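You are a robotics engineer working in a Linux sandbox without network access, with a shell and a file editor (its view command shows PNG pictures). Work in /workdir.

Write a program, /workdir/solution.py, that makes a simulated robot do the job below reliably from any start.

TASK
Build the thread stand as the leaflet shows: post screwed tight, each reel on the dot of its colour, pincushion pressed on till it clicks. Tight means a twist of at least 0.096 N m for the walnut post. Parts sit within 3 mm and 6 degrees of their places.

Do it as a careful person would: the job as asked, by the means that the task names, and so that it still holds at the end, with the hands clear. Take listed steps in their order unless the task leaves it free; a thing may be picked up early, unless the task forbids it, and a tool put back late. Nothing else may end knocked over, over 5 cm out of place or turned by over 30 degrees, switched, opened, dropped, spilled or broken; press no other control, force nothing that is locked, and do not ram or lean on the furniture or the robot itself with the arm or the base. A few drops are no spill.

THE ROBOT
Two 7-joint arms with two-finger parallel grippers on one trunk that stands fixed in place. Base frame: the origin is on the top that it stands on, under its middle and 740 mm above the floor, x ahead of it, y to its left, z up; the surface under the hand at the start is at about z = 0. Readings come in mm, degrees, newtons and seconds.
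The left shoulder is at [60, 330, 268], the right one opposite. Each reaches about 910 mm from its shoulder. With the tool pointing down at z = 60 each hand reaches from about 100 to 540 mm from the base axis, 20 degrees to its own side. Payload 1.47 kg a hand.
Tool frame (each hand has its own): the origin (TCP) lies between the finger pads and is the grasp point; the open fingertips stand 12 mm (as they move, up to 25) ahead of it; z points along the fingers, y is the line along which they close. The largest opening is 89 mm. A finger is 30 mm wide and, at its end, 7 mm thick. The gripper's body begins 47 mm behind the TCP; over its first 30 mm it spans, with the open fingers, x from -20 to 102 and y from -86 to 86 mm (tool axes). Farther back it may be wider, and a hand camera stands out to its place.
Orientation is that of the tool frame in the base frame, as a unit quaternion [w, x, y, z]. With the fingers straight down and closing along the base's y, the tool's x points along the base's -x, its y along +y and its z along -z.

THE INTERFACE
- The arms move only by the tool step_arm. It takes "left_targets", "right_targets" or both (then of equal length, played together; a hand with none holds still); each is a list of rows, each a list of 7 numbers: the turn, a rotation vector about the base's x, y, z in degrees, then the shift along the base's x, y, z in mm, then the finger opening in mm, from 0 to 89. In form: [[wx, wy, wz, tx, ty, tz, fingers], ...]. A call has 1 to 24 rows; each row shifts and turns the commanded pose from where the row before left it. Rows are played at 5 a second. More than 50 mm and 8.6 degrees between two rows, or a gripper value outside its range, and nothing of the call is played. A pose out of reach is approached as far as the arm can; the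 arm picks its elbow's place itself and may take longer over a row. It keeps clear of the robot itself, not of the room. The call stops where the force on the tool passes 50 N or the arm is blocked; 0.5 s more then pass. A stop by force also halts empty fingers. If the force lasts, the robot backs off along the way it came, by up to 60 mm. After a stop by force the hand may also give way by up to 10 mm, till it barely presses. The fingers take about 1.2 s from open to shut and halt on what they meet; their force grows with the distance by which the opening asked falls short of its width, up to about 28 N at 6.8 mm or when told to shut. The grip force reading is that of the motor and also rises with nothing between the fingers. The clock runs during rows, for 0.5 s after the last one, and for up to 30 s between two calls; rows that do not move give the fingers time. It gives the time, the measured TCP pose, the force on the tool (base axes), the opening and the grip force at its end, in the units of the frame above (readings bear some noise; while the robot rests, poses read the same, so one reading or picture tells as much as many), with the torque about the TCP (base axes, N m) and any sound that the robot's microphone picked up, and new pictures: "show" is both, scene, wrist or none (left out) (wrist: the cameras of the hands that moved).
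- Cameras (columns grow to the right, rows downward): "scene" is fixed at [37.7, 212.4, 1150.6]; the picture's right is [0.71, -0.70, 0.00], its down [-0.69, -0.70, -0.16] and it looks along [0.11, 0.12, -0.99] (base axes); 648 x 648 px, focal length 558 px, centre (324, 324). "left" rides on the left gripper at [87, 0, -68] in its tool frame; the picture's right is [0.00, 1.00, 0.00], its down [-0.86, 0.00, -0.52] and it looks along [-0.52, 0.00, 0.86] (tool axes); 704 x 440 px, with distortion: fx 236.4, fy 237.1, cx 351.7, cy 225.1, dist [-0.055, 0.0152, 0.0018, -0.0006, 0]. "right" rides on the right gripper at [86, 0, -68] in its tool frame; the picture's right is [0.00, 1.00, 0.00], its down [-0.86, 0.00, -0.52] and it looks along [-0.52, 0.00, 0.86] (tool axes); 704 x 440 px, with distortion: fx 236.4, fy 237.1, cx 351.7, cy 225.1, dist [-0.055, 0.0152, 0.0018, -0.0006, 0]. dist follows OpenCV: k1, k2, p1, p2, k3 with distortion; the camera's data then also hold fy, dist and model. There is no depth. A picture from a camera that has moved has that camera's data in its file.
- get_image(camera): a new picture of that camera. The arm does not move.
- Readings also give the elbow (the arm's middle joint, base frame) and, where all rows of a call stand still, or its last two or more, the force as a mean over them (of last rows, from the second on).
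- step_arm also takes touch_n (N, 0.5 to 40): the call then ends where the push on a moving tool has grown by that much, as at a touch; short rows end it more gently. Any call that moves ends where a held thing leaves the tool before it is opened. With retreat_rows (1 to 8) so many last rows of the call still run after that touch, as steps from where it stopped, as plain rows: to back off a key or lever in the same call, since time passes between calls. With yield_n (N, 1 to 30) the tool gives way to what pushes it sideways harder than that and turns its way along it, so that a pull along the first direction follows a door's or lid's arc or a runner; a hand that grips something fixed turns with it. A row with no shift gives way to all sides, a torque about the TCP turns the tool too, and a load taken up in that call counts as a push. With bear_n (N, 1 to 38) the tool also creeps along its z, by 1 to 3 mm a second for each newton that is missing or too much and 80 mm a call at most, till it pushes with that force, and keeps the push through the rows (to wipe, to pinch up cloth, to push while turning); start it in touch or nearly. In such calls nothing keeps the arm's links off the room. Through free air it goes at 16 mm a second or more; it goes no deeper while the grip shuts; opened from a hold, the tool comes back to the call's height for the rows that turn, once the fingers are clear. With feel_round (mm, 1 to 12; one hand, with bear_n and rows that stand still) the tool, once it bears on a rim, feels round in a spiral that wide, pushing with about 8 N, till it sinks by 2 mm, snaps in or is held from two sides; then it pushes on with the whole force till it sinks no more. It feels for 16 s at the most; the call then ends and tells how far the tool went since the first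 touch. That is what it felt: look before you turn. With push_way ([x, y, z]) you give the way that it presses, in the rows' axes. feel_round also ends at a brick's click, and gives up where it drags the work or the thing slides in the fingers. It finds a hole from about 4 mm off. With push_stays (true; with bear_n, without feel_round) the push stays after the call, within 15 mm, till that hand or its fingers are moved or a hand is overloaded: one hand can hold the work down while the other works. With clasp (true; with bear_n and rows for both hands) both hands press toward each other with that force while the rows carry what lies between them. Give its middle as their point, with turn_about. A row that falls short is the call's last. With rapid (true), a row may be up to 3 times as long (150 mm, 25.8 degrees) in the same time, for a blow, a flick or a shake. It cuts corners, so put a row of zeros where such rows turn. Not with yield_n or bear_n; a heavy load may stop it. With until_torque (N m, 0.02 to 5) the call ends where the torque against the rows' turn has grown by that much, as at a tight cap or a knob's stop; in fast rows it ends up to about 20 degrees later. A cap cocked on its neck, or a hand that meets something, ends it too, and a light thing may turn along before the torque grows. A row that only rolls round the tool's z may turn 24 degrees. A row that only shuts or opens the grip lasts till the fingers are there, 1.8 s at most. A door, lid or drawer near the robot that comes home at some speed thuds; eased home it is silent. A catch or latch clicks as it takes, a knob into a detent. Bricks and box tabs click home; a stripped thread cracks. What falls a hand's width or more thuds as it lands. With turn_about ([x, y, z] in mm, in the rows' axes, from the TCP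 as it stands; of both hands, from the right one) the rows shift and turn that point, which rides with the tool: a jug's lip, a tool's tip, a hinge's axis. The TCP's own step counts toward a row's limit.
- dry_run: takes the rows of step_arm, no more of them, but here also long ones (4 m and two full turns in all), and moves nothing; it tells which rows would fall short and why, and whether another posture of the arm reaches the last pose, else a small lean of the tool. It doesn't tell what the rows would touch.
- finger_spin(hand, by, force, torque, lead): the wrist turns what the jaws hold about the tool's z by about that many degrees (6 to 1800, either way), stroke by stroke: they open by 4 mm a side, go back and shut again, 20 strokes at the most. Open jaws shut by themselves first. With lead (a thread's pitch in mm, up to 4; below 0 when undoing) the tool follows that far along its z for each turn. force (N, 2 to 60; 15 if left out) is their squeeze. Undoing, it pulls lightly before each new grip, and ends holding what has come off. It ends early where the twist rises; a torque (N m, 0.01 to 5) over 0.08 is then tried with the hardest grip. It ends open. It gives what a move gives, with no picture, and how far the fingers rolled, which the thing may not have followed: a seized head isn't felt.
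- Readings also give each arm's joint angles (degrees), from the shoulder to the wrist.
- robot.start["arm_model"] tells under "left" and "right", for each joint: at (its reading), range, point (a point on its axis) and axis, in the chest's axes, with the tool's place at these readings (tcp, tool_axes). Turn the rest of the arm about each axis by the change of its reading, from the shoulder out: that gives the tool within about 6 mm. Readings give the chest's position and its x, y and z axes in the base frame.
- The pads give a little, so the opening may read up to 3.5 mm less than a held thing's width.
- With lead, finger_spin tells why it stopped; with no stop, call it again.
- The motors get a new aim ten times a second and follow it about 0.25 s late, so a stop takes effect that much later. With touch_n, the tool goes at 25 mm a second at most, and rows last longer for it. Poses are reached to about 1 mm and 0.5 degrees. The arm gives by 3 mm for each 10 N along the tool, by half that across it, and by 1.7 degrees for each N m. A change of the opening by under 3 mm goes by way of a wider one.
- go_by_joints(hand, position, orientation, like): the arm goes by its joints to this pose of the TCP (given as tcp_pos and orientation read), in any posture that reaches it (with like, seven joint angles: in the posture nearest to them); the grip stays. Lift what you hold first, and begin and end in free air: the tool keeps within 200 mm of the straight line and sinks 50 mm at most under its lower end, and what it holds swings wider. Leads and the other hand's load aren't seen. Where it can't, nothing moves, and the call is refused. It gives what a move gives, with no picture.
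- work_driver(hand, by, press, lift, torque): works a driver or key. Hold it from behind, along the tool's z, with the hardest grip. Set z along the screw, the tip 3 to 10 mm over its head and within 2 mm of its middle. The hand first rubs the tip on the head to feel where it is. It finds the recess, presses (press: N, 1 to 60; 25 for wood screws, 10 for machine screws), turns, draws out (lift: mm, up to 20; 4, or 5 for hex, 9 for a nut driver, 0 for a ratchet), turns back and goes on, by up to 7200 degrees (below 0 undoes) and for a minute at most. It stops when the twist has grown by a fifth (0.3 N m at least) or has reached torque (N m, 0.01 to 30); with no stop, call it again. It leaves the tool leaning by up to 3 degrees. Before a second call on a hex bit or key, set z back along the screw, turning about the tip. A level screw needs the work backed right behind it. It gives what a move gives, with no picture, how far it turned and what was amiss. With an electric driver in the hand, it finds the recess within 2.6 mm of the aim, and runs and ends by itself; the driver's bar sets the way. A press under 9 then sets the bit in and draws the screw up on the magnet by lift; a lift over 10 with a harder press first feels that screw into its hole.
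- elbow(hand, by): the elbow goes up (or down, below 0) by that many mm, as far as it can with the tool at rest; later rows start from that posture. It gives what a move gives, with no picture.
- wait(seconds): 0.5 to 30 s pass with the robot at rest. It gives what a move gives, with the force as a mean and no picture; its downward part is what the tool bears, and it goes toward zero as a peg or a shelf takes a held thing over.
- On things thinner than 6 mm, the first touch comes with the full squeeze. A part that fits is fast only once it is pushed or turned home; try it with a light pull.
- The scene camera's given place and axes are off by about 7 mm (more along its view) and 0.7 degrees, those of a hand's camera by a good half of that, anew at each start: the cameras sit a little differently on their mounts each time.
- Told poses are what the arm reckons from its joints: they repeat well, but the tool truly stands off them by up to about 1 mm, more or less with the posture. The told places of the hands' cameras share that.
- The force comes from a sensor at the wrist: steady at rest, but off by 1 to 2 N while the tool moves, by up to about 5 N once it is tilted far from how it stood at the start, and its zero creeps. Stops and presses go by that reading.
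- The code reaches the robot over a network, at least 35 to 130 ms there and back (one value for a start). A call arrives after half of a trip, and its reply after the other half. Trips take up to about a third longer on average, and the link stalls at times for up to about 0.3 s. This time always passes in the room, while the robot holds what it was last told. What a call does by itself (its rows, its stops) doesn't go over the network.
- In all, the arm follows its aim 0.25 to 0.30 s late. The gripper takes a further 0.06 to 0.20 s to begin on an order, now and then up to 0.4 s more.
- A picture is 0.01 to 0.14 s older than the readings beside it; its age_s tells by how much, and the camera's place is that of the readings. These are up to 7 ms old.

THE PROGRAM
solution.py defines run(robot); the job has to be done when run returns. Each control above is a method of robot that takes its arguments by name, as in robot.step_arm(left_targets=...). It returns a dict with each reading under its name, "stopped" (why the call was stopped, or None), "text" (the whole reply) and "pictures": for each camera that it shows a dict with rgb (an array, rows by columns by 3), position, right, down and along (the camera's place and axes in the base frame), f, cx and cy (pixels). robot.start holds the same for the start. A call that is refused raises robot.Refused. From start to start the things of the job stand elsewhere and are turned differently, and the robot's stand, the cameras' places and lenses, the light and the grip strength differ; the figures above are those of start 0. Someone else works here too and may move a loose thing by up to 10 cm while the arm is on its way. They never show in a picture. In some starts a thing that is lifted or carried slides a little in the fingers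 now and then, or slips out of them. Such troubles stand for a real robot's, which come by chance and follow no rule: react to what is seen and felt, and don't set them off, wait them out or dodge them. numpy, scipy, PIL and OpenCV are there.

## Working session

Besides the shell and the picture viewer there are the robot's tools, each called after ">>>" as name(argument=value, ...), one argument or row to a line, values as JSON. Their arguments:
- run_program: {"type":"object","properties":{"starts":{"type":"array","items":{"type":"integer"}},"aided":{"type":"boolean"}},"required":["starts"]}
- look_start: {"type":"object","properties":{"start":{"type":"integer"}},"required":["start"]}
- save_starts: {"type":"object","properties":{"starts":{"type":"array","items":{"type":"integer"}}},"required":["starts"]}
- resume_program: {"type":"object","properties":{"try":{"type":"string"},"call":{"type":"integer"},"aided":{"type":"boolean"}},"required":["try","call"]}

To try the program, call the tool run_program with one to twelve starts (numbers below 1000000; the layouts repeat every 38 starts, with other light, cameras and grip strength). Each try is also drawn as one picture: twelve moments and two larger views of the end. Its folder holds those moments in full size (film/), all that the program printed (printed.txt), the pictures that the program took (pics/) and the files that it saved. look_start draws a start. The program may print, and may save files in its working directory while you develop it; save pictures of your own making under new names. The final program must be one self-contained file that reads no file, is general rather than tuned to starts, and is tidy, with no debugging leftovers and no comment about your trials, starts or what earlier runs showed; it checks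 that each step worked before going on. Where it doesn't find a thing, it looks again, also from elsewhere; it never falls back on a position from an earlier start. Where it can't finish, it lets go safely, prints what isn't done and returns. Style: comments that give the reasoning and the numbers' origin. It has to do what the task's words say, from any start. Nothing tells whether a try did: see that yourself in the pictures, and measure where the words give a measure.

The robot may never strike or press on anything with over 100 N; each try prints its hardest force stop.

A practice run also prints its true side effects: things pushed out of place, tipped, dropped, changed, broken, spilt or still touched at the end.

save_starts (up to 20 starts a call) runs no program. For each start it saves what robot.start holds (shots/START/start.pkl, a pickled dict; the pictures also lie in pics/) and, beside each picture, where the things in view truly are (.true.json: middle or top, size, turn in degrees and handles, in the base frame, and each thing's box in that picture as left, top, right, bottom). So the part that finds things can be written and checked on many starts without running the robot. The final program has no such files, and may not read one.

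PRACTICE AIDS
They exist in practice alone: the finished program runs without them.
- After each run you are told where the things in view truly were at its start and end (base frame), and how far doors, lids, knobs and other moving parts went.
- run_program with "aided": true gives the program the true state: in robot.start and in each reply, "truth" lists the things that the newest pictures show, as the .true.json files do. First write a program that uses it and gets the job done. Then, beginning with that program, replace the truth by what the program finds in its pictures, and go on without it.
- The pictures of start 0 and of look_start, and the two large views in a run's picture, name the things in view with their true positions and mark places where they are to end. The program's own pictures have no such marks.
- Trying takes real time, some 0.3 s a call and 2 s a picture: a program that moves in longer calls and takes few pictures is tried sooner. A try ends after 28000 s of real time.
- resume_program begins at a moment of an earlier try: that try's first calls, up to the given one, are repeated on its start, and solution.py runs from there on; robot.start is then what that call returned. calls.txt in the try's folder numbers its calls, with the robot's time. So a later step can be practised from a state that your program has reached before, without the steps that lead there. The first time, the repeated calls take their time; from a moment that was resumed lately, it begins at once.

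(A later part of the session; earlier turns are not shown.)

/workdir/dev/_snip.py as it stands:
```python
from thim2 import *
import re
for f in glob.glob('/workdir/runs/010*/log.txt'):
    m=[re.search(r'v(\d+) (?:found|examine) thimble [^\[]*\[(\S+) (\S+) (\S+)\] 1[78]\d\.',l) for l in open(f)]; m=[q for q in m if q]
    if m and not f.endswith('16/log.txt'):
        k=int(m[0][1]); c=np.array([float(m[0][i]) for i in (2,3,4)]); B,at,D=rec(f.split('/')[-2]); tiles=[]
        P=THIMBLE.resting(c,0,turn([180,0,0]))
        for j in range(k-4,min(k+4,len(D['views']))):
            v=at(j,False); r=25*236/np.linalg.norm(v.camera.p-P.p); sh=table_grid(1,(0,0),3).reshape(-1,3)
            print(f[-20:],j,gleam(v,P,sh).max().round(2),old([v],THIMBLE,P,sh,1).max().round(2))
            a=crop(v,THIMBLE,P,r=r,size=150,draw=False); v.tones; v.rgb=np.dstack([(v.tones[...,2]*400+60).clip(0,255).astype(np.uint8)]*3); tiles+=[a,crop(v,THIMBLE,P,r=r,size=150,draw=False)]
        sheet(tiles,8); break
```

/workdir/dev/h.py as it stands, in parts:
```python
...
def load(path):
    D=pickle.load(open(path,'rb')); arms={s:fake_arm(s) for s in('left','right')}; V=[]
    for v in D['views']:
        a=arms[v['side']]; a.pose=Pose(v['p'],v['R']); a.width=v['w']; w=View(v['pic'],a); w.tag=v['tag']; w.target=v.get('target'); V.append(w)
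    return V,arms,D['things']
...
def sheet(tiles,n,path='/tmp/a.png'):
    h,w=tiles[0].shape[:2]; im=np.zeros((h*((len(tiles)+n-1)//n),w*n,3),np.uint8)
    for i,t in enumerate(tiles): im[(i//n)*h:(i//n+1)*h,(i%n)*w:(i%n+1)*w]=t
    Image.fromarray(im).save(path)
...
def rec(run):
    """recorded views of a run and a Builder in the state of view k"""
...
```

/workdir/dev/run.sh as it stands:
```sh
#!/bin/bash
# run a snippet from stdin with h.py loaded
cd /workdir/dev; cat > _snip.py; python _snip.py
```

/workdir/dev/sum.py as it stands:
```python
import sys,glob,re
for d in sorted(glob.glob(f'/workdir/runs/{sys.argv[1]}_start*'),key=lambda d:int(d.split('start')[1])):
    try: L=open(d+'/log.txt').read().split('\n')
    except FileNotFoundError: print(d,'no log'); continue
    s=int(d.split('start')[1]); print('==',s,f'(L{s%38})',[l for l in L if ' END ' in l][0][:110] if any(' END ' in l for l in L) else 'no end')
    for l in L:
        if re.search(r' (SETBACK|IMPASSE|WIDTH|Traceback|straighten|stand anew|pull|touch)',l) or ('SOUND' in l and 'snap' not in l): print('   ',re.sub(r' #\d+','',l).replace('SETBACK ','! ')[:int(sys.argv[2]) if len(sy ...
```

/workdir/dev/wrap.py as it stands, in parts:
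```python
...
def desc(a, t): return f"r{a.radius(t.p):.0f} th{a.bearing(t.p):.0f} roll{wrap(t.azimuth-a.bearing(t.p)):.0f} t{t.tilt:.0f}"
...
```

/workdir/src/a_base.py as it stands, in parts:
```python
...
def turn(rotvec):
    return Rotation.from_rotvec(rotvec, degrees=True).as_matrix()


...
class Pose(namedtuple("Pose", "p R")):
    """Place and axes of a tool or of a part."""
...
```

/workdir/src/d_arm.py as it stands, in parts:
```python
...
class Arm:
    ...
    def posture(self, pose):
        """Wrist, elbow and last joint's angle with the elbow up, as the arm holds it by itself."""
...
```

>>> run_program(
  starts=[25,16,11,12,32,18],
  aided=true,
)

```text
start 25: the program ran to its end; ended at 1094 s after 808 calls; force stops 0; side effects: none; picture: runs/014_start25/film.png
truly, at the start (base frame, mm): iron stand foot middle [195.0, -250.0, 33.0], turned -90.0 degrees; cotton reel middle [230.0, 179.0, 21.0], turned 143.0 degrees; cotton reel middle [37.0, 205.0, 21.0], turned 153.0 degrees; cotton reel middle [300.0, -127.0, 21.0], turned 168.0 degrees; cotton reel middle [248.0, -40.0, 21.0], turned 80.0 degrees; round tier middle [181.0, -420.0, 21.0], turned -90.0 degrees; steel thimble middle [148.0, 120.0, 19.0], turned 71.0 degrees; steel thimble middle [137.0, 247.0, 11.0], turned -113.0 degrees; walnut post middle [151.0, -625.0, 64.0], turned -90.0 degrees; pincushion middle [42.0, -726.0, 22.0], turned -55.0 degrees; gingham napkin middle [509.0, -647.0, 20.0], its own corners [[414.0, -595.0, 1.0], [452.0, -693.0, 1.0], [515.0, -772.0, 1.0], [627.0, -592.0, 2.0]], 23% lying open; thread stand leaflet middle [554.0, -224.0, 133.0], turned -90.0 degrees; tier board middle [181.0, -505.0, 10.0], turned -90.0 degrees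; spool board middle [155.0, 30.0, 4.0], turned -90.0 degrees; lunch napkin middle [800.0, -510.0, 12.0], its own corners [[724.0, -433.0, 11.0], [723.0, -440.0, 12.0], [729.0, -438.0, 13.0], [730.0, -437.0, 14.0]], 26% lying open
truly, at the end (base frame, mm): iron stand foot middle [234.0, -237.0, 33.0], turned -88.0 degrees; cotton reel middle [199.0, -205.0, 37.0], turned -161.0 degrees; cotton reel middle [201.0, -272.0, 37.0], turned 108.0 degrees; cotton reel middle [269.0, -270.0, 37.0], turned 147.0 degrees; cotton reel middle [266.0, -202.0, 37.0], turned 89.0 degrees; round tier middle [234.0, -237.0, 109.0], turned -88.0 degrees; steel thimble middle [236.0, -278.0, 114.0], turned -56.0 degrees; steel thimble middle [233.0, -197.0, 114.0], turned -51.0 degrees; walnut post middle [234.0, -237.0, 78.0], turned -83.0 degrees; pincushion middle [234.0, -237.0, 143.0], turned -55.0 degrees
the yellow reel is not seen in the hand; trying again
the thimble is not where it was seen; trying again
The thread stand is built.

start 16: the program ran to its end; ended at 1707 s after 974 calls; force stops 0; side effects: none; picture: runs/014_start16/film.png
truly, at the start (base frame, mm): iron stand foot middle [245.0, 200.0, 33.0], turned -90.0 degrees; cotton reel middle [401.0, 694.0, 21.0], turned 72.0 degrees; cotton reel middle [96.0, 222.0, 21.0], turned -164.0 degrees; cotton reel middle [242.0, 687.0, 16.0], turned 5.0 degrees; cotton reel middle [323.0, 542.0, 21.0], turned -71.0 degrees; round tier middle [231.0, 30.0, 21.0], turned -90.0 degrees; steel thimble middle [11.0, 700.0, 11.0], turned -14.0 degrees; steel thimble middle [145.0, 603.0, 9.0], turned 87.0 degrees; walnut post middle [201.0, -175.0, 64.0], turned -90.0 degrees; pincushion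 middle [276.0, -114.0, 30.0], turned -59.0 degrees; thread stand leaflet middle [619.0, 193.0, 133.0], turned -91.0 degrees; tier board middle [231.0, -55.0, 10.0], turned -90.0 degrees; gingham napkin middle [559.0, -197.0, 20.0], its own corners [[464.0, -145.0, 1.0], [502.0, -244.0, 1.0], [565.0, -322.0, 1.0], [677.0, -142.0, 2.0]], 23% lying open; spool board middle [205.0, 480.0, 4.0], turned -90.0 degrees
truly, at the end (base frame, mm): iron stand foot middle [245.0, 200.0, 33.0], turned -90.0 degrees; cotton reel middle [211.0, 233.0, 37.0], turned -98.0 degrees; cotton reel middle [211.0, 166.0, 37.0], turned 175.0 degrees; cotton reel middle [278.0, 234.0, 37.0], turned -61.0 degrees; round tier middle [245.0, 201.0, 109.0], turned -90.0 degrees; steel thimble middle [245.0, 160.0, 114.0], turned -84.0 degrees; steel thimble middle [174.0, 806.0, 12.0], turned 84.0 degrees; walnut post middle [245.0, 200.0, 78.0], turned 168.0 degrees; pincushion middle [276.0, -114.0, 30.0], turned -59.0 degrees
the thimble is not where it was seen; trying again
the thimble is not where it was seen; trying again
the thimble does not lie as it seemed; trying again
the fingers closed to 2 mm on the thimble; trying again
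the fingers closed to 1 mm on the thimble; trying again
the thimble is not where it was seen; trying again
Giving up: the thimble is not to be seen.
Not put on: thimble, pincushion.

start 11: the program ran to its end; ended at 988 s after 615 calls; force stops 0; side effects: none; picture: runs/014_start11/film.png
truly, at the start (base frame, mm): iron stand foot middle [208.0, 158.0, 33.0], turned -89.0 degrees; cotton reel middle [388.0, 548.0, 21.0], turned 121.0 degrees; cotton reel middle [125.0, 709.0, 21.0], turned -7.0 degrees; cotton reel middle [308.0, 474.0, 21.0], turned -154.0 degrees; cotton reel middle [333.0, 391.0, 21.0], turned 167.0 degrees; round tier middle [181.0, -20.0, 21.0], turned -90.0 degrees; steel thimble middle [203.0, 610.0, 9.0], turned -64.0 degrees; steel thimble middle [2.0, 558.0, 11.0], turned -55.0 degrees; walnut post middle [151.0, -225.0, 64.0], turned -90.0 degrees; pincushion middle [261.0, -138.0, 22.0], turned -171.0 degrees; thread stand leaflet middle [564.0, 137.0, 133.0], turned -92.0 degrees; gingham napkin middle [509.0, -247.0, 20.0], its own corners [[414.0, -195.0, 1.0], [452.0, -293.0, 1.0], [515.0, -372.0, 1.0], [627.0, -192.0, 2.0]], 23% lying open; tier board middle [181.0, -105.0, 10.0], turned -90.0 degrees; spool board middle [155.0, 430.0, 4.0], turned -90.0 degrees
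truly, at the end (base frame, mm): iron stand foot middle [209.0, 159.0, 33.0], turned -89.0 degrees; cotton reel middle [173.0, 192.0, 37.0], turned -15.0 degrees; cotton reel middle [176.0, 124.0, 37.0], turned -137.0 degrees; cotton reel middle [243.0, 126.0, 37.0], turned 115.0 degrees; cotton reel middle [241.0, 193.0, 37.0], turned 176.0 degrees; round tier middle [209.0, 159.0, 109.0], turned -89.0 degrees; steel thimble middle [209.0, 118.0, 114.0], turned 96.0 degrees; steel thimble middle [208.0, 200.0, 114.0], turned -171.0 degrees; pincushion middle [209.0, 159.0, 143.0], turned -171.0 degrees
the green reel is not where it was seen; trying again
the thimble is not where it was seen; trying again
the thimble is not held so that it can be put on; trying again
the hand was stopped on its way to the tier; trying again
The thread stand is built.

start 12: the program ran to its end; ended at 843 s after 567 calls; force stops 0; side effects: none; picture: runs/014_start12/film.png
truly, at the start (base frame, mm): iron stand foot middle [245.0, 200.0, 33.0], turned -90.0 degrees; cotton reel middle [275.0, 360.0, 21.0], turned 87.0 degrees; cotton reel middle [180.0, 748.0, 21.0], turned -90.0 degrees; cotton reel middle [385.0, 495.0, 21.0], turned -36.0 degrees; cotton reel middle [309.0, 481.0, 21.0], turned -36.0 degrees; round tier middle [231.0, 30.0, 21.0], turned -90.0 degrees; steel thimble middle [57.0, 643.0, 11.0], turned -171.0 degrees; steel thimble middle [150.0, 584.0, 9.0], turned 97.0 degrees; pincushion middle [226.0, -295.0, 22.0], turned -51.0 degrees; thread stand leaflet middle [608.0, 223.0, 133.0], turned -91.0 degrees; gingham napkin middle [559.0, -197.0, 20.0], its own corners [[464.0, -145.0, 1.0], [502.0, -244.0, 1.0], [565.0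, -322.0, 1.0], [677.0, -142.0, 2.0]], 23% lying open; tier board middle [231.0, -55.0, 10.0], turned -90.0 degrees; spool board middle [205.0, 480.0, 4.0], turned -90.0 degrees
truly, at the end (base frame, mm): iron stand foot middle [245.0, 200.0, 33.0], turned -90.0 degrees; cotton reel middle [211.0, 235.0, 37.0], turned -125.0 degrees; cotton reel middle [212.0, 167.0, 37.0], turned 161.0 degrees; cotton reel middle [279.0, 166.0, 37.0], turned -116.0 degrees; cotton reel middle [279.0, 234.0, 37.0], turned -38.0 degrees; round tier middle [245.0, 199.0, 109.0], turned -90.0 degrees; steel thimble middle [244.0, 158.0, 114.0], turned 86.0 degrees; steel thimble middle [245.0, 241.0, 114.0], turned -72.0 degrees; walnut post middle [245.0, 200.0, 78.0], turned 132.0 degrees; pincushion middle [245.0, 200.0, 143.0], turned -81.0 degrees
the left arm stopped on its way: stopped in row 10 (left hand): the held thing left the tool; the commanded pose is now the measured one; trying again
the left arm stopped on its way: stopped in row 17 (left hand): the held thing left the tool; the commanded pose is now the measured one; trying again
The thread stand is built.

start 32: the program ran to its end; ended at 759 s after 480 calls; force stops 0; side effects: none; picture: runs/014_start32/film.png
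truly, at the start (base frame, mm): iron stand foot middle [194.0, 156.0, 33.0], turned -92.0 degrees; cotton reel middle [303.0, 393.0, 21.0], turned 111.0 degrees; cotton reel middle [40.0, 687.0, 21.0], turned -21.0 degrees; cotton reel middle [47.0, 515.0, 21.0], turned 168.0 degrees; cotton reel middle [223.0, 410.0, 21.0], turned 83.0 degrees; round tier middle [181.0, -20.0, 21.0], turned -90.0 degrees; steel thimble middle [255.0, 355.0, 11.0], turned 18.0 degrees; steel thimble middle [103.0, 527.0, 9.0], turned 89.0 degrees; walnut post middle [151.0, -225.0, 64.0], turned -90.0 degrees; pincushion middle [275.0, -157.0, 22.0], turned 56.0 degrees; thread stand leaflet middle [559.0, 144.0, 133.0], turned -89.0 degrees; tier board middle [181.0, -105.0, 10.0], turned -90.0 degrees; gingham napkin middle [509.0, -247.0, 20.0], its own corners [[414.0, -195.0, 1.0], [452.0, -293.0, 1.0], [515.0, -372.0, 1.0], [627.0, -192.0, 2.0]], 23% lying open
truly, at the end (base frame, mm): iron stand foot middle [194.0, 156.0, 33.0], turned -92.0 degrees; cotton reel middle [159.0, 123.0, 37.0], turned -134.0 degrees; cotton reel middle [227.0, 121.0, 37.0], turned 28.0 degrees; cotton reel middle [228.0, 189.0, 37.0], turned 87.0 degrees; round tier middle [193.0, 155.0, 109.0], turned 89.0 degrees; steel thimble middle [193.0, 114.0, 114.0], turned -53.0 degrees; steel thimble middle [194.0, 196.0, 114.0], turned -55.0 degrees; pincushion middle [194.0, 156.0, 143.0], turned 56.0 degrees
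the thimble does not lie as it seemed; trying again
The thread stand is built.

start 18: the program ran to its end; ended at 808 s after 492 calls; force stops 0; side effects: none; picture: runs/014_start18/film.png
truly, at the start (base frame, mm): iron stand foot middle [245.0, 200.0, 33.0], turned -90.0 degrees; cotton reel middle [395.0, 445.0, 21.0], turned -120.0 degrees; cotton reel middle [352.0, 337.0, 21.0], turned 7.0 degrees; cotton reel middle [131.0, 227.0, 21.0], turned 125.0 degrees; round tier middle [301.0, -195.0, 20.0], turned 1.0 degrees; steel thimble middle [274.0, 405.0, 11.0], turned 66.0 degrees; steel thimble middle [275.0, 562.0, 11.0], turned 158.0 degrees; walnut post middle [201.0, -175.0, 64.0], turned -90.0 degrees; pincushion middle [282.0, -85.0, 30.0], turned -21.0 degrees; spool board middle [205.0, 480.0, 4.0], turned -90.0 degrees; thread stand leaflet middle [605.0, 240.0, 133.0], turned -86.0 degrees; tier board middle [231.0, -55.0, 10.0], turned -90.0 degrees
truly, at the end (base frame, mm): iron stand foot middle [245.0, 200.0, 33.0], turned -90.0 degrees; cotton reel middle [211.0, 234.0, 37.0], turned -35.0 degrees; cotton reel middle [211.0, 167.0, 37.0], turned -153.0 degrees; cotton reel middle [279.0, 166.0, 37.0], turned 105.0 degrees; cotton reel middle [279.0, 234.0, 37.0], turned 25.0 degrees; round tier middle [245.0, 200.0, 109.0], turned -90.0 degrees; steel thimble middle [246.0, 159.0, 114.0], turned -45.0 degrees; steel thimble middle [245.0, 240.0, 114.0], turned -121.0 degrees; pincushion middle [245.0, 200.0, 143.0], turned -21.0 degrees
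the left arm stopped on its way: stopped in row 1 (left hand): the held thing left the tool; the commanded pose is now the measured one; trying again
The thread stand is built.
```

```bash
cd /workdir; python dev/sum.py 014; echo; grep -n "thimble\|SETBACK\|on pin\|wary" runs/014_start16/log.txt | grep -v " reach " | cut -c1-170 | tail -75
```

```text
== 11 (L11) 988s #615 v104 END [] cpu 208.53
    356s v31 ! the green reel is not where it was seen
    700s v68 ! the thimble is not where it was seen
    779s v78 ! the thimble is not held so that it can be put on
    823s v83 touch [-0.6 -0.1 2.1] [0.1 -0.7 0.5] stopped in row 2 (left hand): the force on the tool changed by as much as was asked;
    823s v83 ! the hand was stopped on its way to the tier
    968s v103 feel [-1.5 -0.2 -0.1] [-1.1 0.2 3.9] left joints allow a turn about the tool's z of: [290.0, -190.0] | the left tool wen
== 12 (L12) 843s #567 v91 END [] cpu 171.32
    585s v56 WIDTH thimble 18.50 0.00 [312.8 456.9 74.4] stopped in row 10 (left hand): the held thing left the tool; the commanded po
    585s v56 ! the left arm stopped on its way: stopped in row 10 (left hand): the held thing left the tool; the commanded pose is now
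    689s v73 WIDTH thimble 17.90 0.00 [181.5 682.1 69.3] stopped in row 17 (left hand): the held thing left the tool; the commanded po
    689s v73 ! the left arm stopped on its way: stopped in row 17 (left hand): the held thing left the tool; the commanded pose is now
== 16 (L16) 1707s #974 v188 END ['thimble', 'pincushion'] cpu 603.63
    741s v76 ! the thimble is not where it was seen
    1162s v136 ! the thimble is not where it was seen
    1233s v142 ! the thimble does not lie as it seemed
    1293s v144 ! the fingers closed to 2 mm on the thimble
    1355s v146 ! the fingers closed to 1 mm on the thimble
    1384s v147 ! the thimble is not where it was seen
    1684s v188 IMPASSE the thimble is not to be seen
== 18 (L18) 808s #492 v84 END [] cpu 184.26
    590s v59 WIDTH tier 23.90 10.80 [304.7 -194.3 81.3] 
    591s v59 WIDTH tier 10.80 0.00 [304.4 -193.5 80.5] stopped in row 1 (left hand): the held thing left the tool; the commanded pose 
    591s v59 ! the left arm stopped on its way: stopped in row 1 (left hand): the held thing left the tool; the commanded pose is now 
    789s v83 feel [-0.9 0.6 -0.2] [-1.7 0.2 3.9] left joints allow a turn about the tool's z of: [270.0, -190.0] | the left tool went 
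== 25 (L25) 1094s #808 v110 END [] cpu 203.85
    553s v51 WIDTH yellow reel 30.90 0.00 [213.7 32.9 329.6] stopped in row 8 (left hand): the held thing left the tool; the commanded
    553s v51 SOUND heard: thud, thud
    557s v52 ! the yellow reel is not seen in the hand
    884s v90 ! the thimble is not where it was seen
    1081s v109 feel [-1.0 0.5 0.1] [-2.0 -0.5 3.8] right joints allow a turn about the tool's z of: [130.0, -270.0] | the right tool w
== 32 (L32) 759s #480 v78 END [] cpu 148.71
    526s v48 feel [-0.1 -0.1 30.2] [-0.1 0.5 3.8] left joints allow a turn about the tool's z of: [140.0, -280.0] | the left tool went
    642s v65 ! the thimble does not lie as it seemed
    743s v77 feel [-1.3 0.1 -0.6] [-0.5 1.4 5.8] left joints allow a turn about the tool's z of: [290.0, -120.0] | the left tool went 

11:149s #117 v22 found thimble  0.59 [10.4 698.0 9.8] 0.00 [0.0 0.0 0.0 0.0]
12:149s #117 v22 found thimble ? 0.55 [147.0 600.4 8.4] 98.00 [0.0 0.0 0.0 0.0]
183:630s #388 v62 plan thimble left True 16.00 0.93 r371 th98 roll-98 t-0
184:635s #391 v63 examine thimble 0.69 0.62 [11.1 698.9 9.6] 0.00
185:637s #393 v64 examine thimble 0.66 0.60 [11.6 698.7 11.9] 0.00
186:640s #395 v64 grip thimble 18.40 [0.1 0.1 -0.6]
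188:643s #398 v64 mount thimble r253 th-43 roll-27 t-0
189:649s #401 v65 grasp thimble 0.83 0.83 18.40 [-0.6 -0.4 -0.5] [0.0 -0.0 -0.0]
191:652s #404 v66 grasp thimble 0.72 0.72 18.40 [0.1 -0.1 -0.1] [0.0 -0.0 -0.0]
194:657s #407 v66 slide thimble [0.2 -0.3 -0.3] [-0.3 -0.2 0.5] 18.40 stopped in row 12 (left hand): the force
196:660s #410 v67 sits thimble 0.63 [-0.3 0.4 -0.0] [0.0 0.0 -0.0]
197:682s #429 v72 found thimble  0.57 [146.6 601.2 8.4] 98.00 [0.0 0.0 0.0 0.0]
200:696s #436 v72 plan thimble left False 16.00 2.93 r282 th74 roll104 t-10
201:701s #439 v73 examine thimble 0.75 0.68 [148.2 601.2 8.4] 98.00
202:703s #441 v74 examine thimble 0.75 0.72 [149.0 602.0 8.4] 98.00
203:707s #443 v74 grip thimble 18.00 [-0.1 0.4 -0.1]
205:710s #446 v74 set down thimble r440 th70 roll-50 t74 [210.6 743.0 23.9]
206:717s #449 v75 grasp thimble 0.48 0.67 18.00 [-2.5 1.0 2.2] [0.0 1.1 -0.1]
214:737s #464 v75 plan thimble left True 16.00 1.05 r459 th68 roll-68 t0
215:741s #467 v76 examine thimble 0.07 -0.01 [232.4 755.7 10.8] 0.00
216:741s #467 v76 SETBACK the thimble is not where it was seen
217:819s #538 v94 found thimble ? 0.44 [596.8 -292.5 11.4] 0.00 [0.0 0.0 0.0 0.0]
218:953s #618 v112 found thimble ? 0.37 [573.2 -314.8 8.4] 98.00 [0.0 0.0 0.0 0.0]
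219:1086s #698 v130 found thimble ? 0.55 [476.1 -171.2 12.6] 0.00 [0.0 0.0 0.0 0.0]
220:1140s #717 v135 found thimble  0.62 [477.3 -169.5 13.0] 0.00 [0.0 0.0 0.0 0.0]
223:1140s #719 v135 plan thimble right False 16.00 6.97 r449 th21 roll39 t-10
224:1154s #721 v135 wary 4
225:1162s #723 v136 examine thimble 0.37 0.37 [486.9 -162.7 8.2] 98.00
226:1162s #723 v136 found thimble ? 0.52 [532.3 -275.9 8.4] 98.00 [0.0 0.0 0.0 0.0]
227:1162s #723 v136 SETBACK the thimble is not where it was seen
228:1165s #725 v136 wary 15
229:1174s #727 v136 wary 1
230:1189s #742 v141 found thimble  0.43 [513.3 -246.9 8.3] 98.00 [0.0 0.0 0.0 0.0]
233:1220s #749 v141 plan thimble right False 16.00 12.10 r467 th11 roll15 t-10
234:1224s #751 v141 wary 5
235:1233s #753 v142 examine thimble 0.49 0.49 [531.3 -228.1 8.4] 98.00
236:1233s #753 v142 SETBACK the thimble does not lie as it seemed
239:1236s #756 v142 plan thimble right False 16.00 8.91 r484 th10 roll96 t60
240:1236s #757 v142 wary 22
241:1282s #759 v143 examine thimble 0.53 0.45 [535.3 -231.3 8.4] 98.00
242:1284s #761 v144 examine thimble 0.43 0.41 [537.7 -235.3 8.4] 98.00
243:1291s #763 v144 grip thimble 2.20 [0.1 0.0 0.9]
244:1293s #764 v144 SETBACK the fingers closed to 2 mm on the thimble
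247:1295s #767 v144 plan thimble right False 16.00 8.91 r489 th9 roll97 t60
248:1295s #768 v144 wary 5
249:1335s #770 v144 wary 5
250:1344s #772 v145 examine thimble 0.48 0.48 [544.7 -250.1 10.2] 0.00
251:1346s #774 v146 examine thimble 0.53 0.45 [544.5 -250.1 9.8] 0.00
252:1353s #776 v146 grip thimble 1.10 [0.4 -0.2 0.2]
253:1355s #777 v146 SETBACK the fingers closed to 1 mm on the thimble
256:1357s #780 v146 plan thimble right False 16.00 7.00 r491 th9 roll-99 t-10
257:1357s #781 v146 wary 4
258:1377s #784 v146 wary 4
259:1384s #786 v147 examine thimble 0.39 0.39 [529.6 -231.4 10.8] 0.00
260:1384s #786 v147 found thimble ? 0.51 [590.1 -323.3 10.5] 0.00 [0.0 0.0 0.0 0.0]
261:1384s #786 v147 SETBACK the thimble is not where it was seen
262:1387s #788 v147 wary 3
263:1485s #863 v165 found thimble ? 0.35 [598.7 -293.0 9.3] 0.00 [0.0 0.0 0.0 0.0]
264:1623s #944 v183 found thimble ? 0.36 [302.0 220.0 24.2] 98.00 [0.0 0.0 0.0 0.0]
266:1684s #969 v188 on pin thimble 0.08 [-2.5 1.9 -3.6]
267:1684s #969 v188 IMPASSE the thimble is not to be seen
268:1707s #974 v188 END ['thimble', 'pincushion'] cpu 603.63
```

```bash
cd /workdir; sed -n 205,216p runs/014_start16/log.txt | cut -c1-200; cd dev; ./run.sh <<'EOF'
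B,at,D=rec('014_start16')
T=[]
for k in (74,75,76,77,78,80):
    v=at(k); print(k,[(q['centre'],q.get('size')) for q in v.rec['truth'] if 'thimble' in q['name']])
    T.append(v.rgb)
sheet(T,2)
print(B.top.min(0),B.top.max(0))
EOF
```

```text
710s #446 v74 set down thimble r440 th70 roll-50 t74 [210.6 743.0 23.9]
717s #449 v75 grasp thimble 0.48 0.67 18.00 [-2.5 1.0 2.2] [0.0 1.1 -0.1]
721s #451 v75 set [-0.0 5.3 28.0] [-0.6 0.1 -0.7] stopped in row 6 (left hand): the arm wa
724s #454 v75 dry left hand would fall short: row 15 (row 15: joint 3 at its end (1 is at the shoulder); short by 1.0 mm and 7.0 degrees; another posture of the arm reaches the last pose)
724s #455 v75 dry left hand would fall short: row 13 (row 13: joint 3 at its end (1 is at the shoulder); short by 9.0 mm and 6.0 degrees; another posture of the arm reaches the last pose)
724s #456 v75 dry left hand would fall short: row 12 (row 12: joint 3 at its end (1 is at the shoulder); short by 13.0 mm and 6.0 degrees; another posture of the arm reaches the last pose)
724s #457 v75 dry left hand would fall short: row 10 (row 10: joint 3 at its end (1 is at the shoulder); short by 18.0 mm and 6.0 degrees; another posture of the arm reaches the last pose)
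737s #463 v75 reach True r207 th-26 roll96 t0
737s #464 v75 reach True r459 th68 roll-68 t0
737s #464 v75 plan thimble left True 16.00 1.05 r459 th68 roll-68 t0
741s #467 v76 examine thimble 0.07 -0.01 [232.4 755.7 10.8] 0.00
741s #467 v76 SETBACK the thimble is not where it was seenTraceback (most recent call last):
  File "/workdir/dev/_snip.py", line 1, in <module>
    B,at,D=rec('014_start16')
           ^^^
NameError: name 'rec' is not defined
```

View /tmp/a.png

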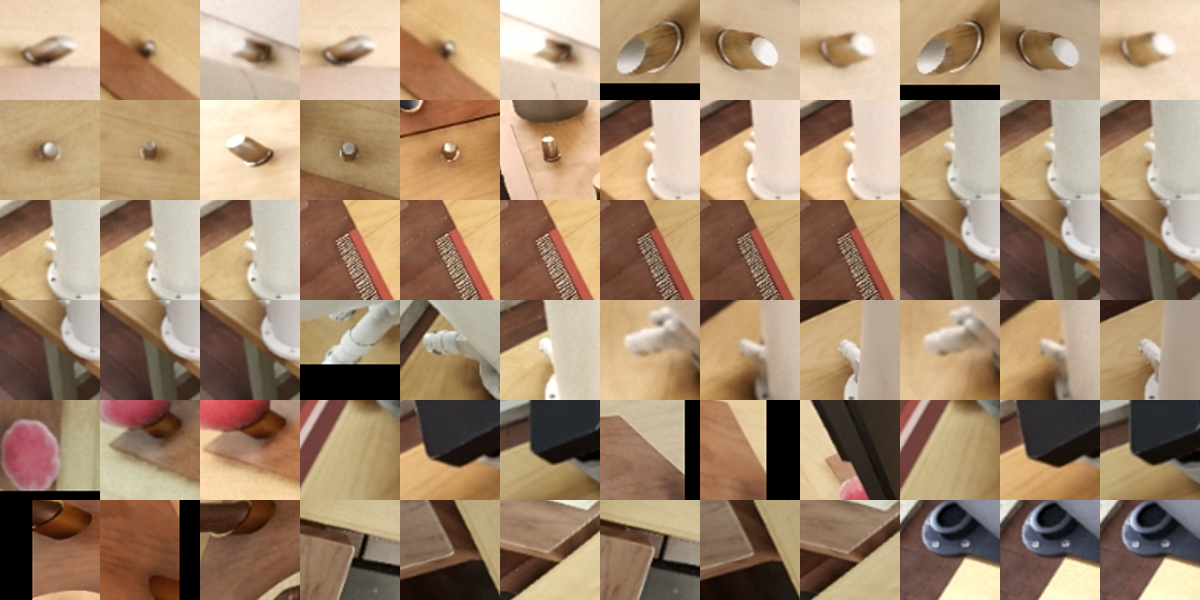

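```bash
cd /workdir/dev; cat run.sh; cat > run.sh <<'EOF'
#!/bin/bash
cd /workdir/dev; rm -f /tmp/a.png; (echo "from h import *"; cat) > _snip.py; python _snip.py
EOF
./run.sh <<'EOF'
B,at,D=rec('014_start16')
T=[]
for k in (74,75,76,77,78,80):
    v=at(k); print(k,[(q['centre'],q.get('size')) for q in v.rec['truth'] if 'thimble' in q['name']], v.rec['joints'])
    T.append(v.rgb)
sheet(T,2)
print(B.top.min(0),B.top.max(0))
EOF
grep -n "45[0-3]" ../runs/014_start16/calls.txt | head -5 | cut -c1-400
```

```text
#!/bin/bash
# run a snippet from stdin with h.py loaded
cd /workdir/dev; cat > _snip.py; python _snip.py
74 [([245.0, 160.0, 114.0], [19.0, 19.0, 22.0]), ([145.0, 603.0, 9.0], [19.0, 19.0, 22.0])] [-87.2 -14.6  11.2 166.8  26.7  28.5  78.1]
75 [([245.0, 160.0, 114.0], [19.0, 19.0, 22.0]), ([231.0, 749.0, 47.0], [19.0, 19.0, 22.0])] [  17.2  -87.4 -119.9  117.1 -168.6  -24.8   57.5]
76 [([245.0, 160.0, 114.0], [19.0, 19.0, 22.0]), ([174.0, 806.0, 12.0], [19.0, 19.0, 22.0])] [-58.2   5.2  -9.8 127.3   1.   47.6 -68.5]
77 [([245.0, 160.0, 114.0], [19.0, 19.0, 22.0]), ([174.0, 806.0, 12.0], [19.0, 19.0, 22.0])] [ -55.2   -3.3  -12.3  115.3   -0.8   67.7 -109.3]
78 [([245.0, 160.0, 114.0], [19.0, 19.0, 22.0]), ([174.0, 806.0, 12.0], [19.0, 19.0, 22.0])] [-55.1   2.4 -12.8 125.2   0.3  52.6 -55. ]
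80 [([245.0, 160.0, 114.0], [19.0, 19.0, 22.0]), ([174.0, 806.0, 12.0], [19.0, 19.0, 22.0])] [-54.8   2.5 -13.2 125.    0.6  52.8  54.4]
[ -98. -458.    0.] [742. 850.   0.]
247:247 450.8 s step_arm
248:248 450.9 s get_image
249:249 453.2 s step_arm
450:450 718.7 s step_arm
451:451 721.1 s step_arm
```

View /tmp/a.png

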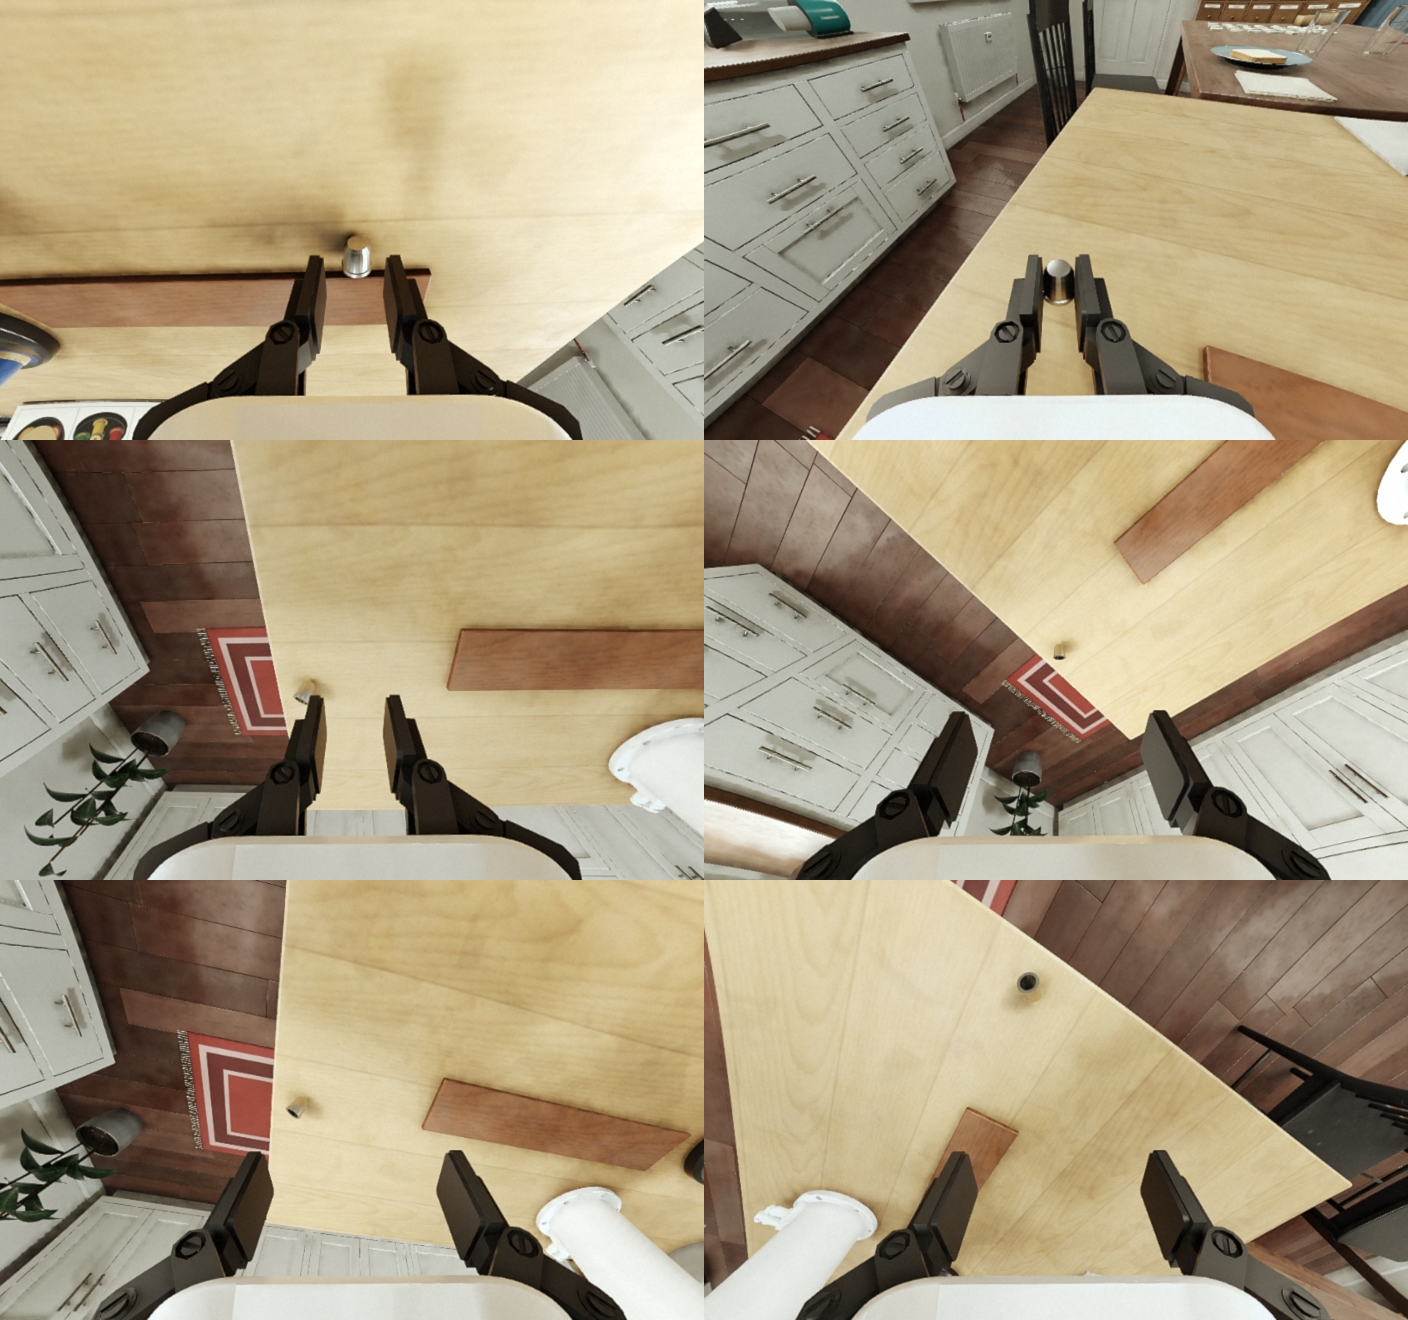

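```bash
cd /workdir; grep -h " set \| set down\|plan thimble.*False" runs/01[234]*/log.txt | cut -c1-150 | grep -A1 "t[4-7][0-9] \[" | grep -v "^--"; echo; sed -n '/plan thimble left False/,$p' runs/014_start11/log.txt | grep -v " dry \| reach " | head -48 | cut -c1-190; cd dev; ./run.sh <<'EOF'
st=pickle.load(open('/workdir/shots/16/start.pkl','rb')); M=st['arm_model']['left']
def fk(j):
    P=[np.array(p,float) for p in M['point']]+[np.array(M['tcp'],float)]; A=[np.array(a,float) for a in M['axis']]
    for k in range(7):
        R=turn(A[k]*(j[k]-M['at'][k]))
        for m in range(k+1,8): P[m]=P[k]+R@(P[m]-P[k])
        for m in range(k+1,7): A[m]=R@A[m]
    return np.array(P)+st['chest position']
print(M['range'])
for r in ('014_start16','014_start11','014_start12','014_start32'):
    B,at,D=rec(r)
    for k,v in enumerate(D['views']):
        t=Pose(v['p'],v['R'])
        if t.tilt>55 and v['load']: P=fk(v['joints']); print(r,k,desc(B.arms[0],t),v['joints'],'elbow',P[3].round(),'wrist',P[4].round(),P[5].round(),P[6].round(),'model',[q.round() for q in B.arms[0].posture(t)[:2]])
EOF
```

```text
478s #246 v46 set down yellow reel r436 th69 roll51 t72 [217.7 76.6 23.6]
487s #251 v47 set [-0.3 -0.0 2.7] [-0.1 0.1 -0.9] stopped in row 9 (right hand): the force
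657s #439 v64 set down thimble r516 th-97 roll-43 t40 [-1.3 -182.7 33.7]
663s #444 v65 set [-0.7 -0.1 -2.3] [0.3 -1.9 -1.0] stopped in row 12 (left hand): the force
497s #265 v51 set down tier r543 th6 roll-6 t40 [599.9 -270.0 37.0]
504s #270 v52 set [0.7 -0.2 -0.1] [0.2 0.1 -0.3] stopped in row 11 (right hand): the forc
1186s #846 v107 set down yellow reel r377 th33 roll-53 t60 [375.7 -124.8 26.8]
1197s #851 v108 set [0.3 0.3 1.2] [-0.5 0.4 0.7] stopped in row 10 (right hand): the forc
668s #410 v64 set down thimble r315 th51 roll-71 t40 [258.5 574.2 33.6]
675s #415 v65 set [-0.0 0.5 -2.9] [0.0 0.8 0.8] stopped in row 12 (left hand): the force
710s #495 v69 set down pincushion r496 th-50 roll50 t70 [378.2 -50.0 33.5]
717s #500 v70 set [-0.0 -0.2 1.2] [-2.1 0.7 3.4] stopped in row 10 (left hand): the force
478s #262 v51 set down tier r543 th6 roll-6 t40 [600.1 -270.0 35.4]
486s #267 v52 set [-0.2 0.3 0.3] [0.3 -0.1 0.0] stopped in row 11 (right hand): the forc
670s #396 v66 set down thimble r409 th52 roll48 t74 [313.5 650.4 25.5]
680s #401 v67 set [0.9 0.3 38.4] [-0.7 -1.3 1.9] stopped in row 12 (left hand): the arm w
741s #441 v75 set down thimble r450 th53 roll-53 t74 [329.9 690.0 24.7]
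752s #446 v76 set [1.0 -0.4 9.1] [0.5 -2.4 3.0] stopped in row 4 (left hand): the force 
683s #413 v73 set down thimble r440 th70 roll-50 t74 [210.9 743.1 24.7]
714s #439 v78 plan thimble left False 16.00 2.16 r396 th68 roll38 t60
710s #446 v74 set down thimble r440 th70 roll-50 t74 [210.6 743.0 23.9]
721s #451 v75 set [-0.0 5.3 28.0] [-0.6 0.1 -0.7] stopped in row 6 (left hand): the arm wa
758s #493 v77 set down yellow reel r416 th-26 roll26 t62 [435.0 150.0 29.0]
766s #498 v78 set [0.6 0.2 1.2] [2.6 1.7 1.7] stopped in row 10 (left hand): the force

643s #386 v64 plan thimble left False 16.00 2.81 r323 th62 roll-36 t-10
661s #389 v65 examine thimble 0.68 0.61 [202.6 610.4 8.4] 98.00
663s #391 v66 examine thimble 0.66 0.58 [202.6 610.4 8.4] 98.00
667s #393 v66 grip thimble 18.10 [-0.1 -0.3 -0.2]
670s #396 v66 set down thimble r409 th52 roll48 t74 [313.5 650.4 25.5]
674s #399 v67 grasp thimble 0.35 0.51 18.10 [0.8 0.6 2.1] [-0.2 11.9 1.7]
680s #401 v67 set [0.9 0.3 38.4] [-0.7 -1.3 1.9] stopped in row 12 (left hand): the arm w
697s #410 v67 plan thimble left True 16.00 0.93 r423 th54 roll-54 t0
700s #413 v68 examine thimble 0.07 -0.05 [312.0 671.3 10.7] 0.00
700s #413 v68 found thimble ? 0.51 [342.4 611.2 8.4] 98.00 [0.0 0.0 0.0 0.0]
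700s #413 v68 SETBACK the thimble is not where it was seen
719s #429 v73 found thimble  0.54 [342.6 613.0 8.4] 98.00 [0.0 0.0 0.0 0.0]
719s #431 v73 plan thimble left False 16.00 2.69 r403 th46 roll72 t-10
733s #434 v74 examine thimble 0.72 0.65 [343.4 611.4 8.4] 98.00
735s #436 v75 examine thimble 0.69 0.58 [343.4 611.4 8.4] 98.00
739s #438 v75 grip thimble 18.40 [-0.1 0.1 -0.8]
741s #441 v75 set down thimble r450 th53 roll-53 t74 [329.9 690.0 24.7]
748s #444 v76 grasp thimble 0.44 0.70 18.40 [0.4 -0.5 2.5] [0.3 10.4 -2.5]
752s #446 v76 set [1.0 -0.4 9.1] [0.5 -2.4 3.0] stopped in row 4 (left hand): the force 
766s #455 v76 plan thimble left True 16.00 0.87 r463 th51 roll-51 t0
770s #458 v77 examine thimble 0.63 0.63 [334.0 690.9 8.4] 98.00
772s #460 v78 examine thimble 0.59 0.41 [334.0 690.9 8.4] 98.00
776s #462 v78 grip thimble 18.40 [0.2 -0.1 -0.3]
779s #464 v78 SETBACK the thimble is not held so that it can be put on
782s #467 v78 set down thimble r453 th54 roll66 t-28 [326.0 697.0 30.6]
787s #470 v79 grasp thimble 0.38 0.76 18.40 [-1.8 1.2 2.0] [0.0 -4.5 1.9]
791s #472 v79 set [0.8 0.5 1.0] [0.0 0.5 -1.0] stopped in row 11 (left hand): the force
794s #476 v79 plan thimble left True 16.00 1.23 r445 th51 roll69 t60
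799s #479 v80 examine thimble 0.56 0.49 [334.9 687.6 13.1] 65.33
801s #481 v81 examine thimble 0.53 0.44 [335.7 684.4 13.1] 65.33
805s #483 v81 grip thimble 18.40 [-0.7 -0.9 2.1]
808s #486 v81 mount thimble r265 th-55 roll-35 t-5
816s #490 v82 grasp thimble 0.38 0.55 18.40 [2.2 -1.0 0.6] [-0.1 -11.2 -1.1]
816s #490 v82 stand tier 0.71 [0.1 0.2 0.0] [0.1 0.0 0.0]
820s #493 v83 grasp thimble 0.55 0.55 18.40 [-0.1 -0.0 -0.1] [-0.0 0.0 0.0]
820s #493 v83 stand tier 0.68 [0.0 -0.1 0.2] [0.1 -0.1 -0.0]
823s #495 v83 touch [-0.6 -0.1 2.1] [0.1 -0.7 0.5] stopped in row 2 (left hand): the force on the tool changed by as much as was asked; the commanded pose now lies on the row's line, as far 
823s #495 v83 SETBACK the hand was stopped on its way to the tier
826s #498 v83 set down thimble r393 th-50 roll50 t6 [313.6 29.0 34.9]
830s #501 v84 grasp thimble 0.60 0.60 18.40 [-1.5 -0.2 -0.4] [-0.0 0.0 0.0]
833s #503 v84 set [0.7 0.5 6.0] [0.2 -0.2 0.3] stopped in row 7 (left hand): the force 
836s #507 v84 plan thimble left True 16.00 0.87 r391 th-50 roll50 t0
841s #510 v85 examine thimble 0.69 0.69 [327.0 33.0 9.8] 0.00
841s #510 v85 neighbour pincushion 0.81
843s #512 v86 examine thimble 0.68 0.55 [327.2 32.7 11.5] 0.00
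847s #514 v86 grip thimble 18.40 [0.3 -0.2 -0.2]
850s #517 v86 mount thimble r260 th-55 roll-15 t0
853s #520 v87 grasp thimble 0.79 0.79 18.40 [1.2 -0.8 -0.1] [-0.0 -0.0 0.0]
[[-175.0, 175.0], [-116.0, 118.0], [-175.0, 175.0], [-3.0, 181.0], [-175.0, 175.0], [-95.0, 178.0], [-175.0, 175.0]]
014_start16 75 r440 roll-50 t74 [  17.2  -87.4 -119.9  117.1 -168.6  -24.8   57.5] elbow [-207.  460.  255.] wrist [-44. 719.  82.] [-44. 719.  82.] [ 75. 694.  95.] model [array([  2., 595.,  89.]), array([  8., 568., 439.])]
014_start11 67 r409 roll49 t74 [-28.6  55.2  13.5 134.   79.2 -86.7   6.4] elbow [303. 448. 393.] wrist [351. 395.  50.] [351. 395.  50.] [339. 509.  96.] model [array([287., 397.,  95.]), array([289., 397., 446.])]
014_start11 76 r450 roll-53 t74 [ -15.    61.2  -65.7  140.8  123.2  119.6 -151.6] elbow [306. 445. 390.] wrist [110. 654. 186.] [110. 654. 186.] [185. 690.  96.] model [array([ 86., 618., 100.]), array([ 81., 567., 447.])]
```

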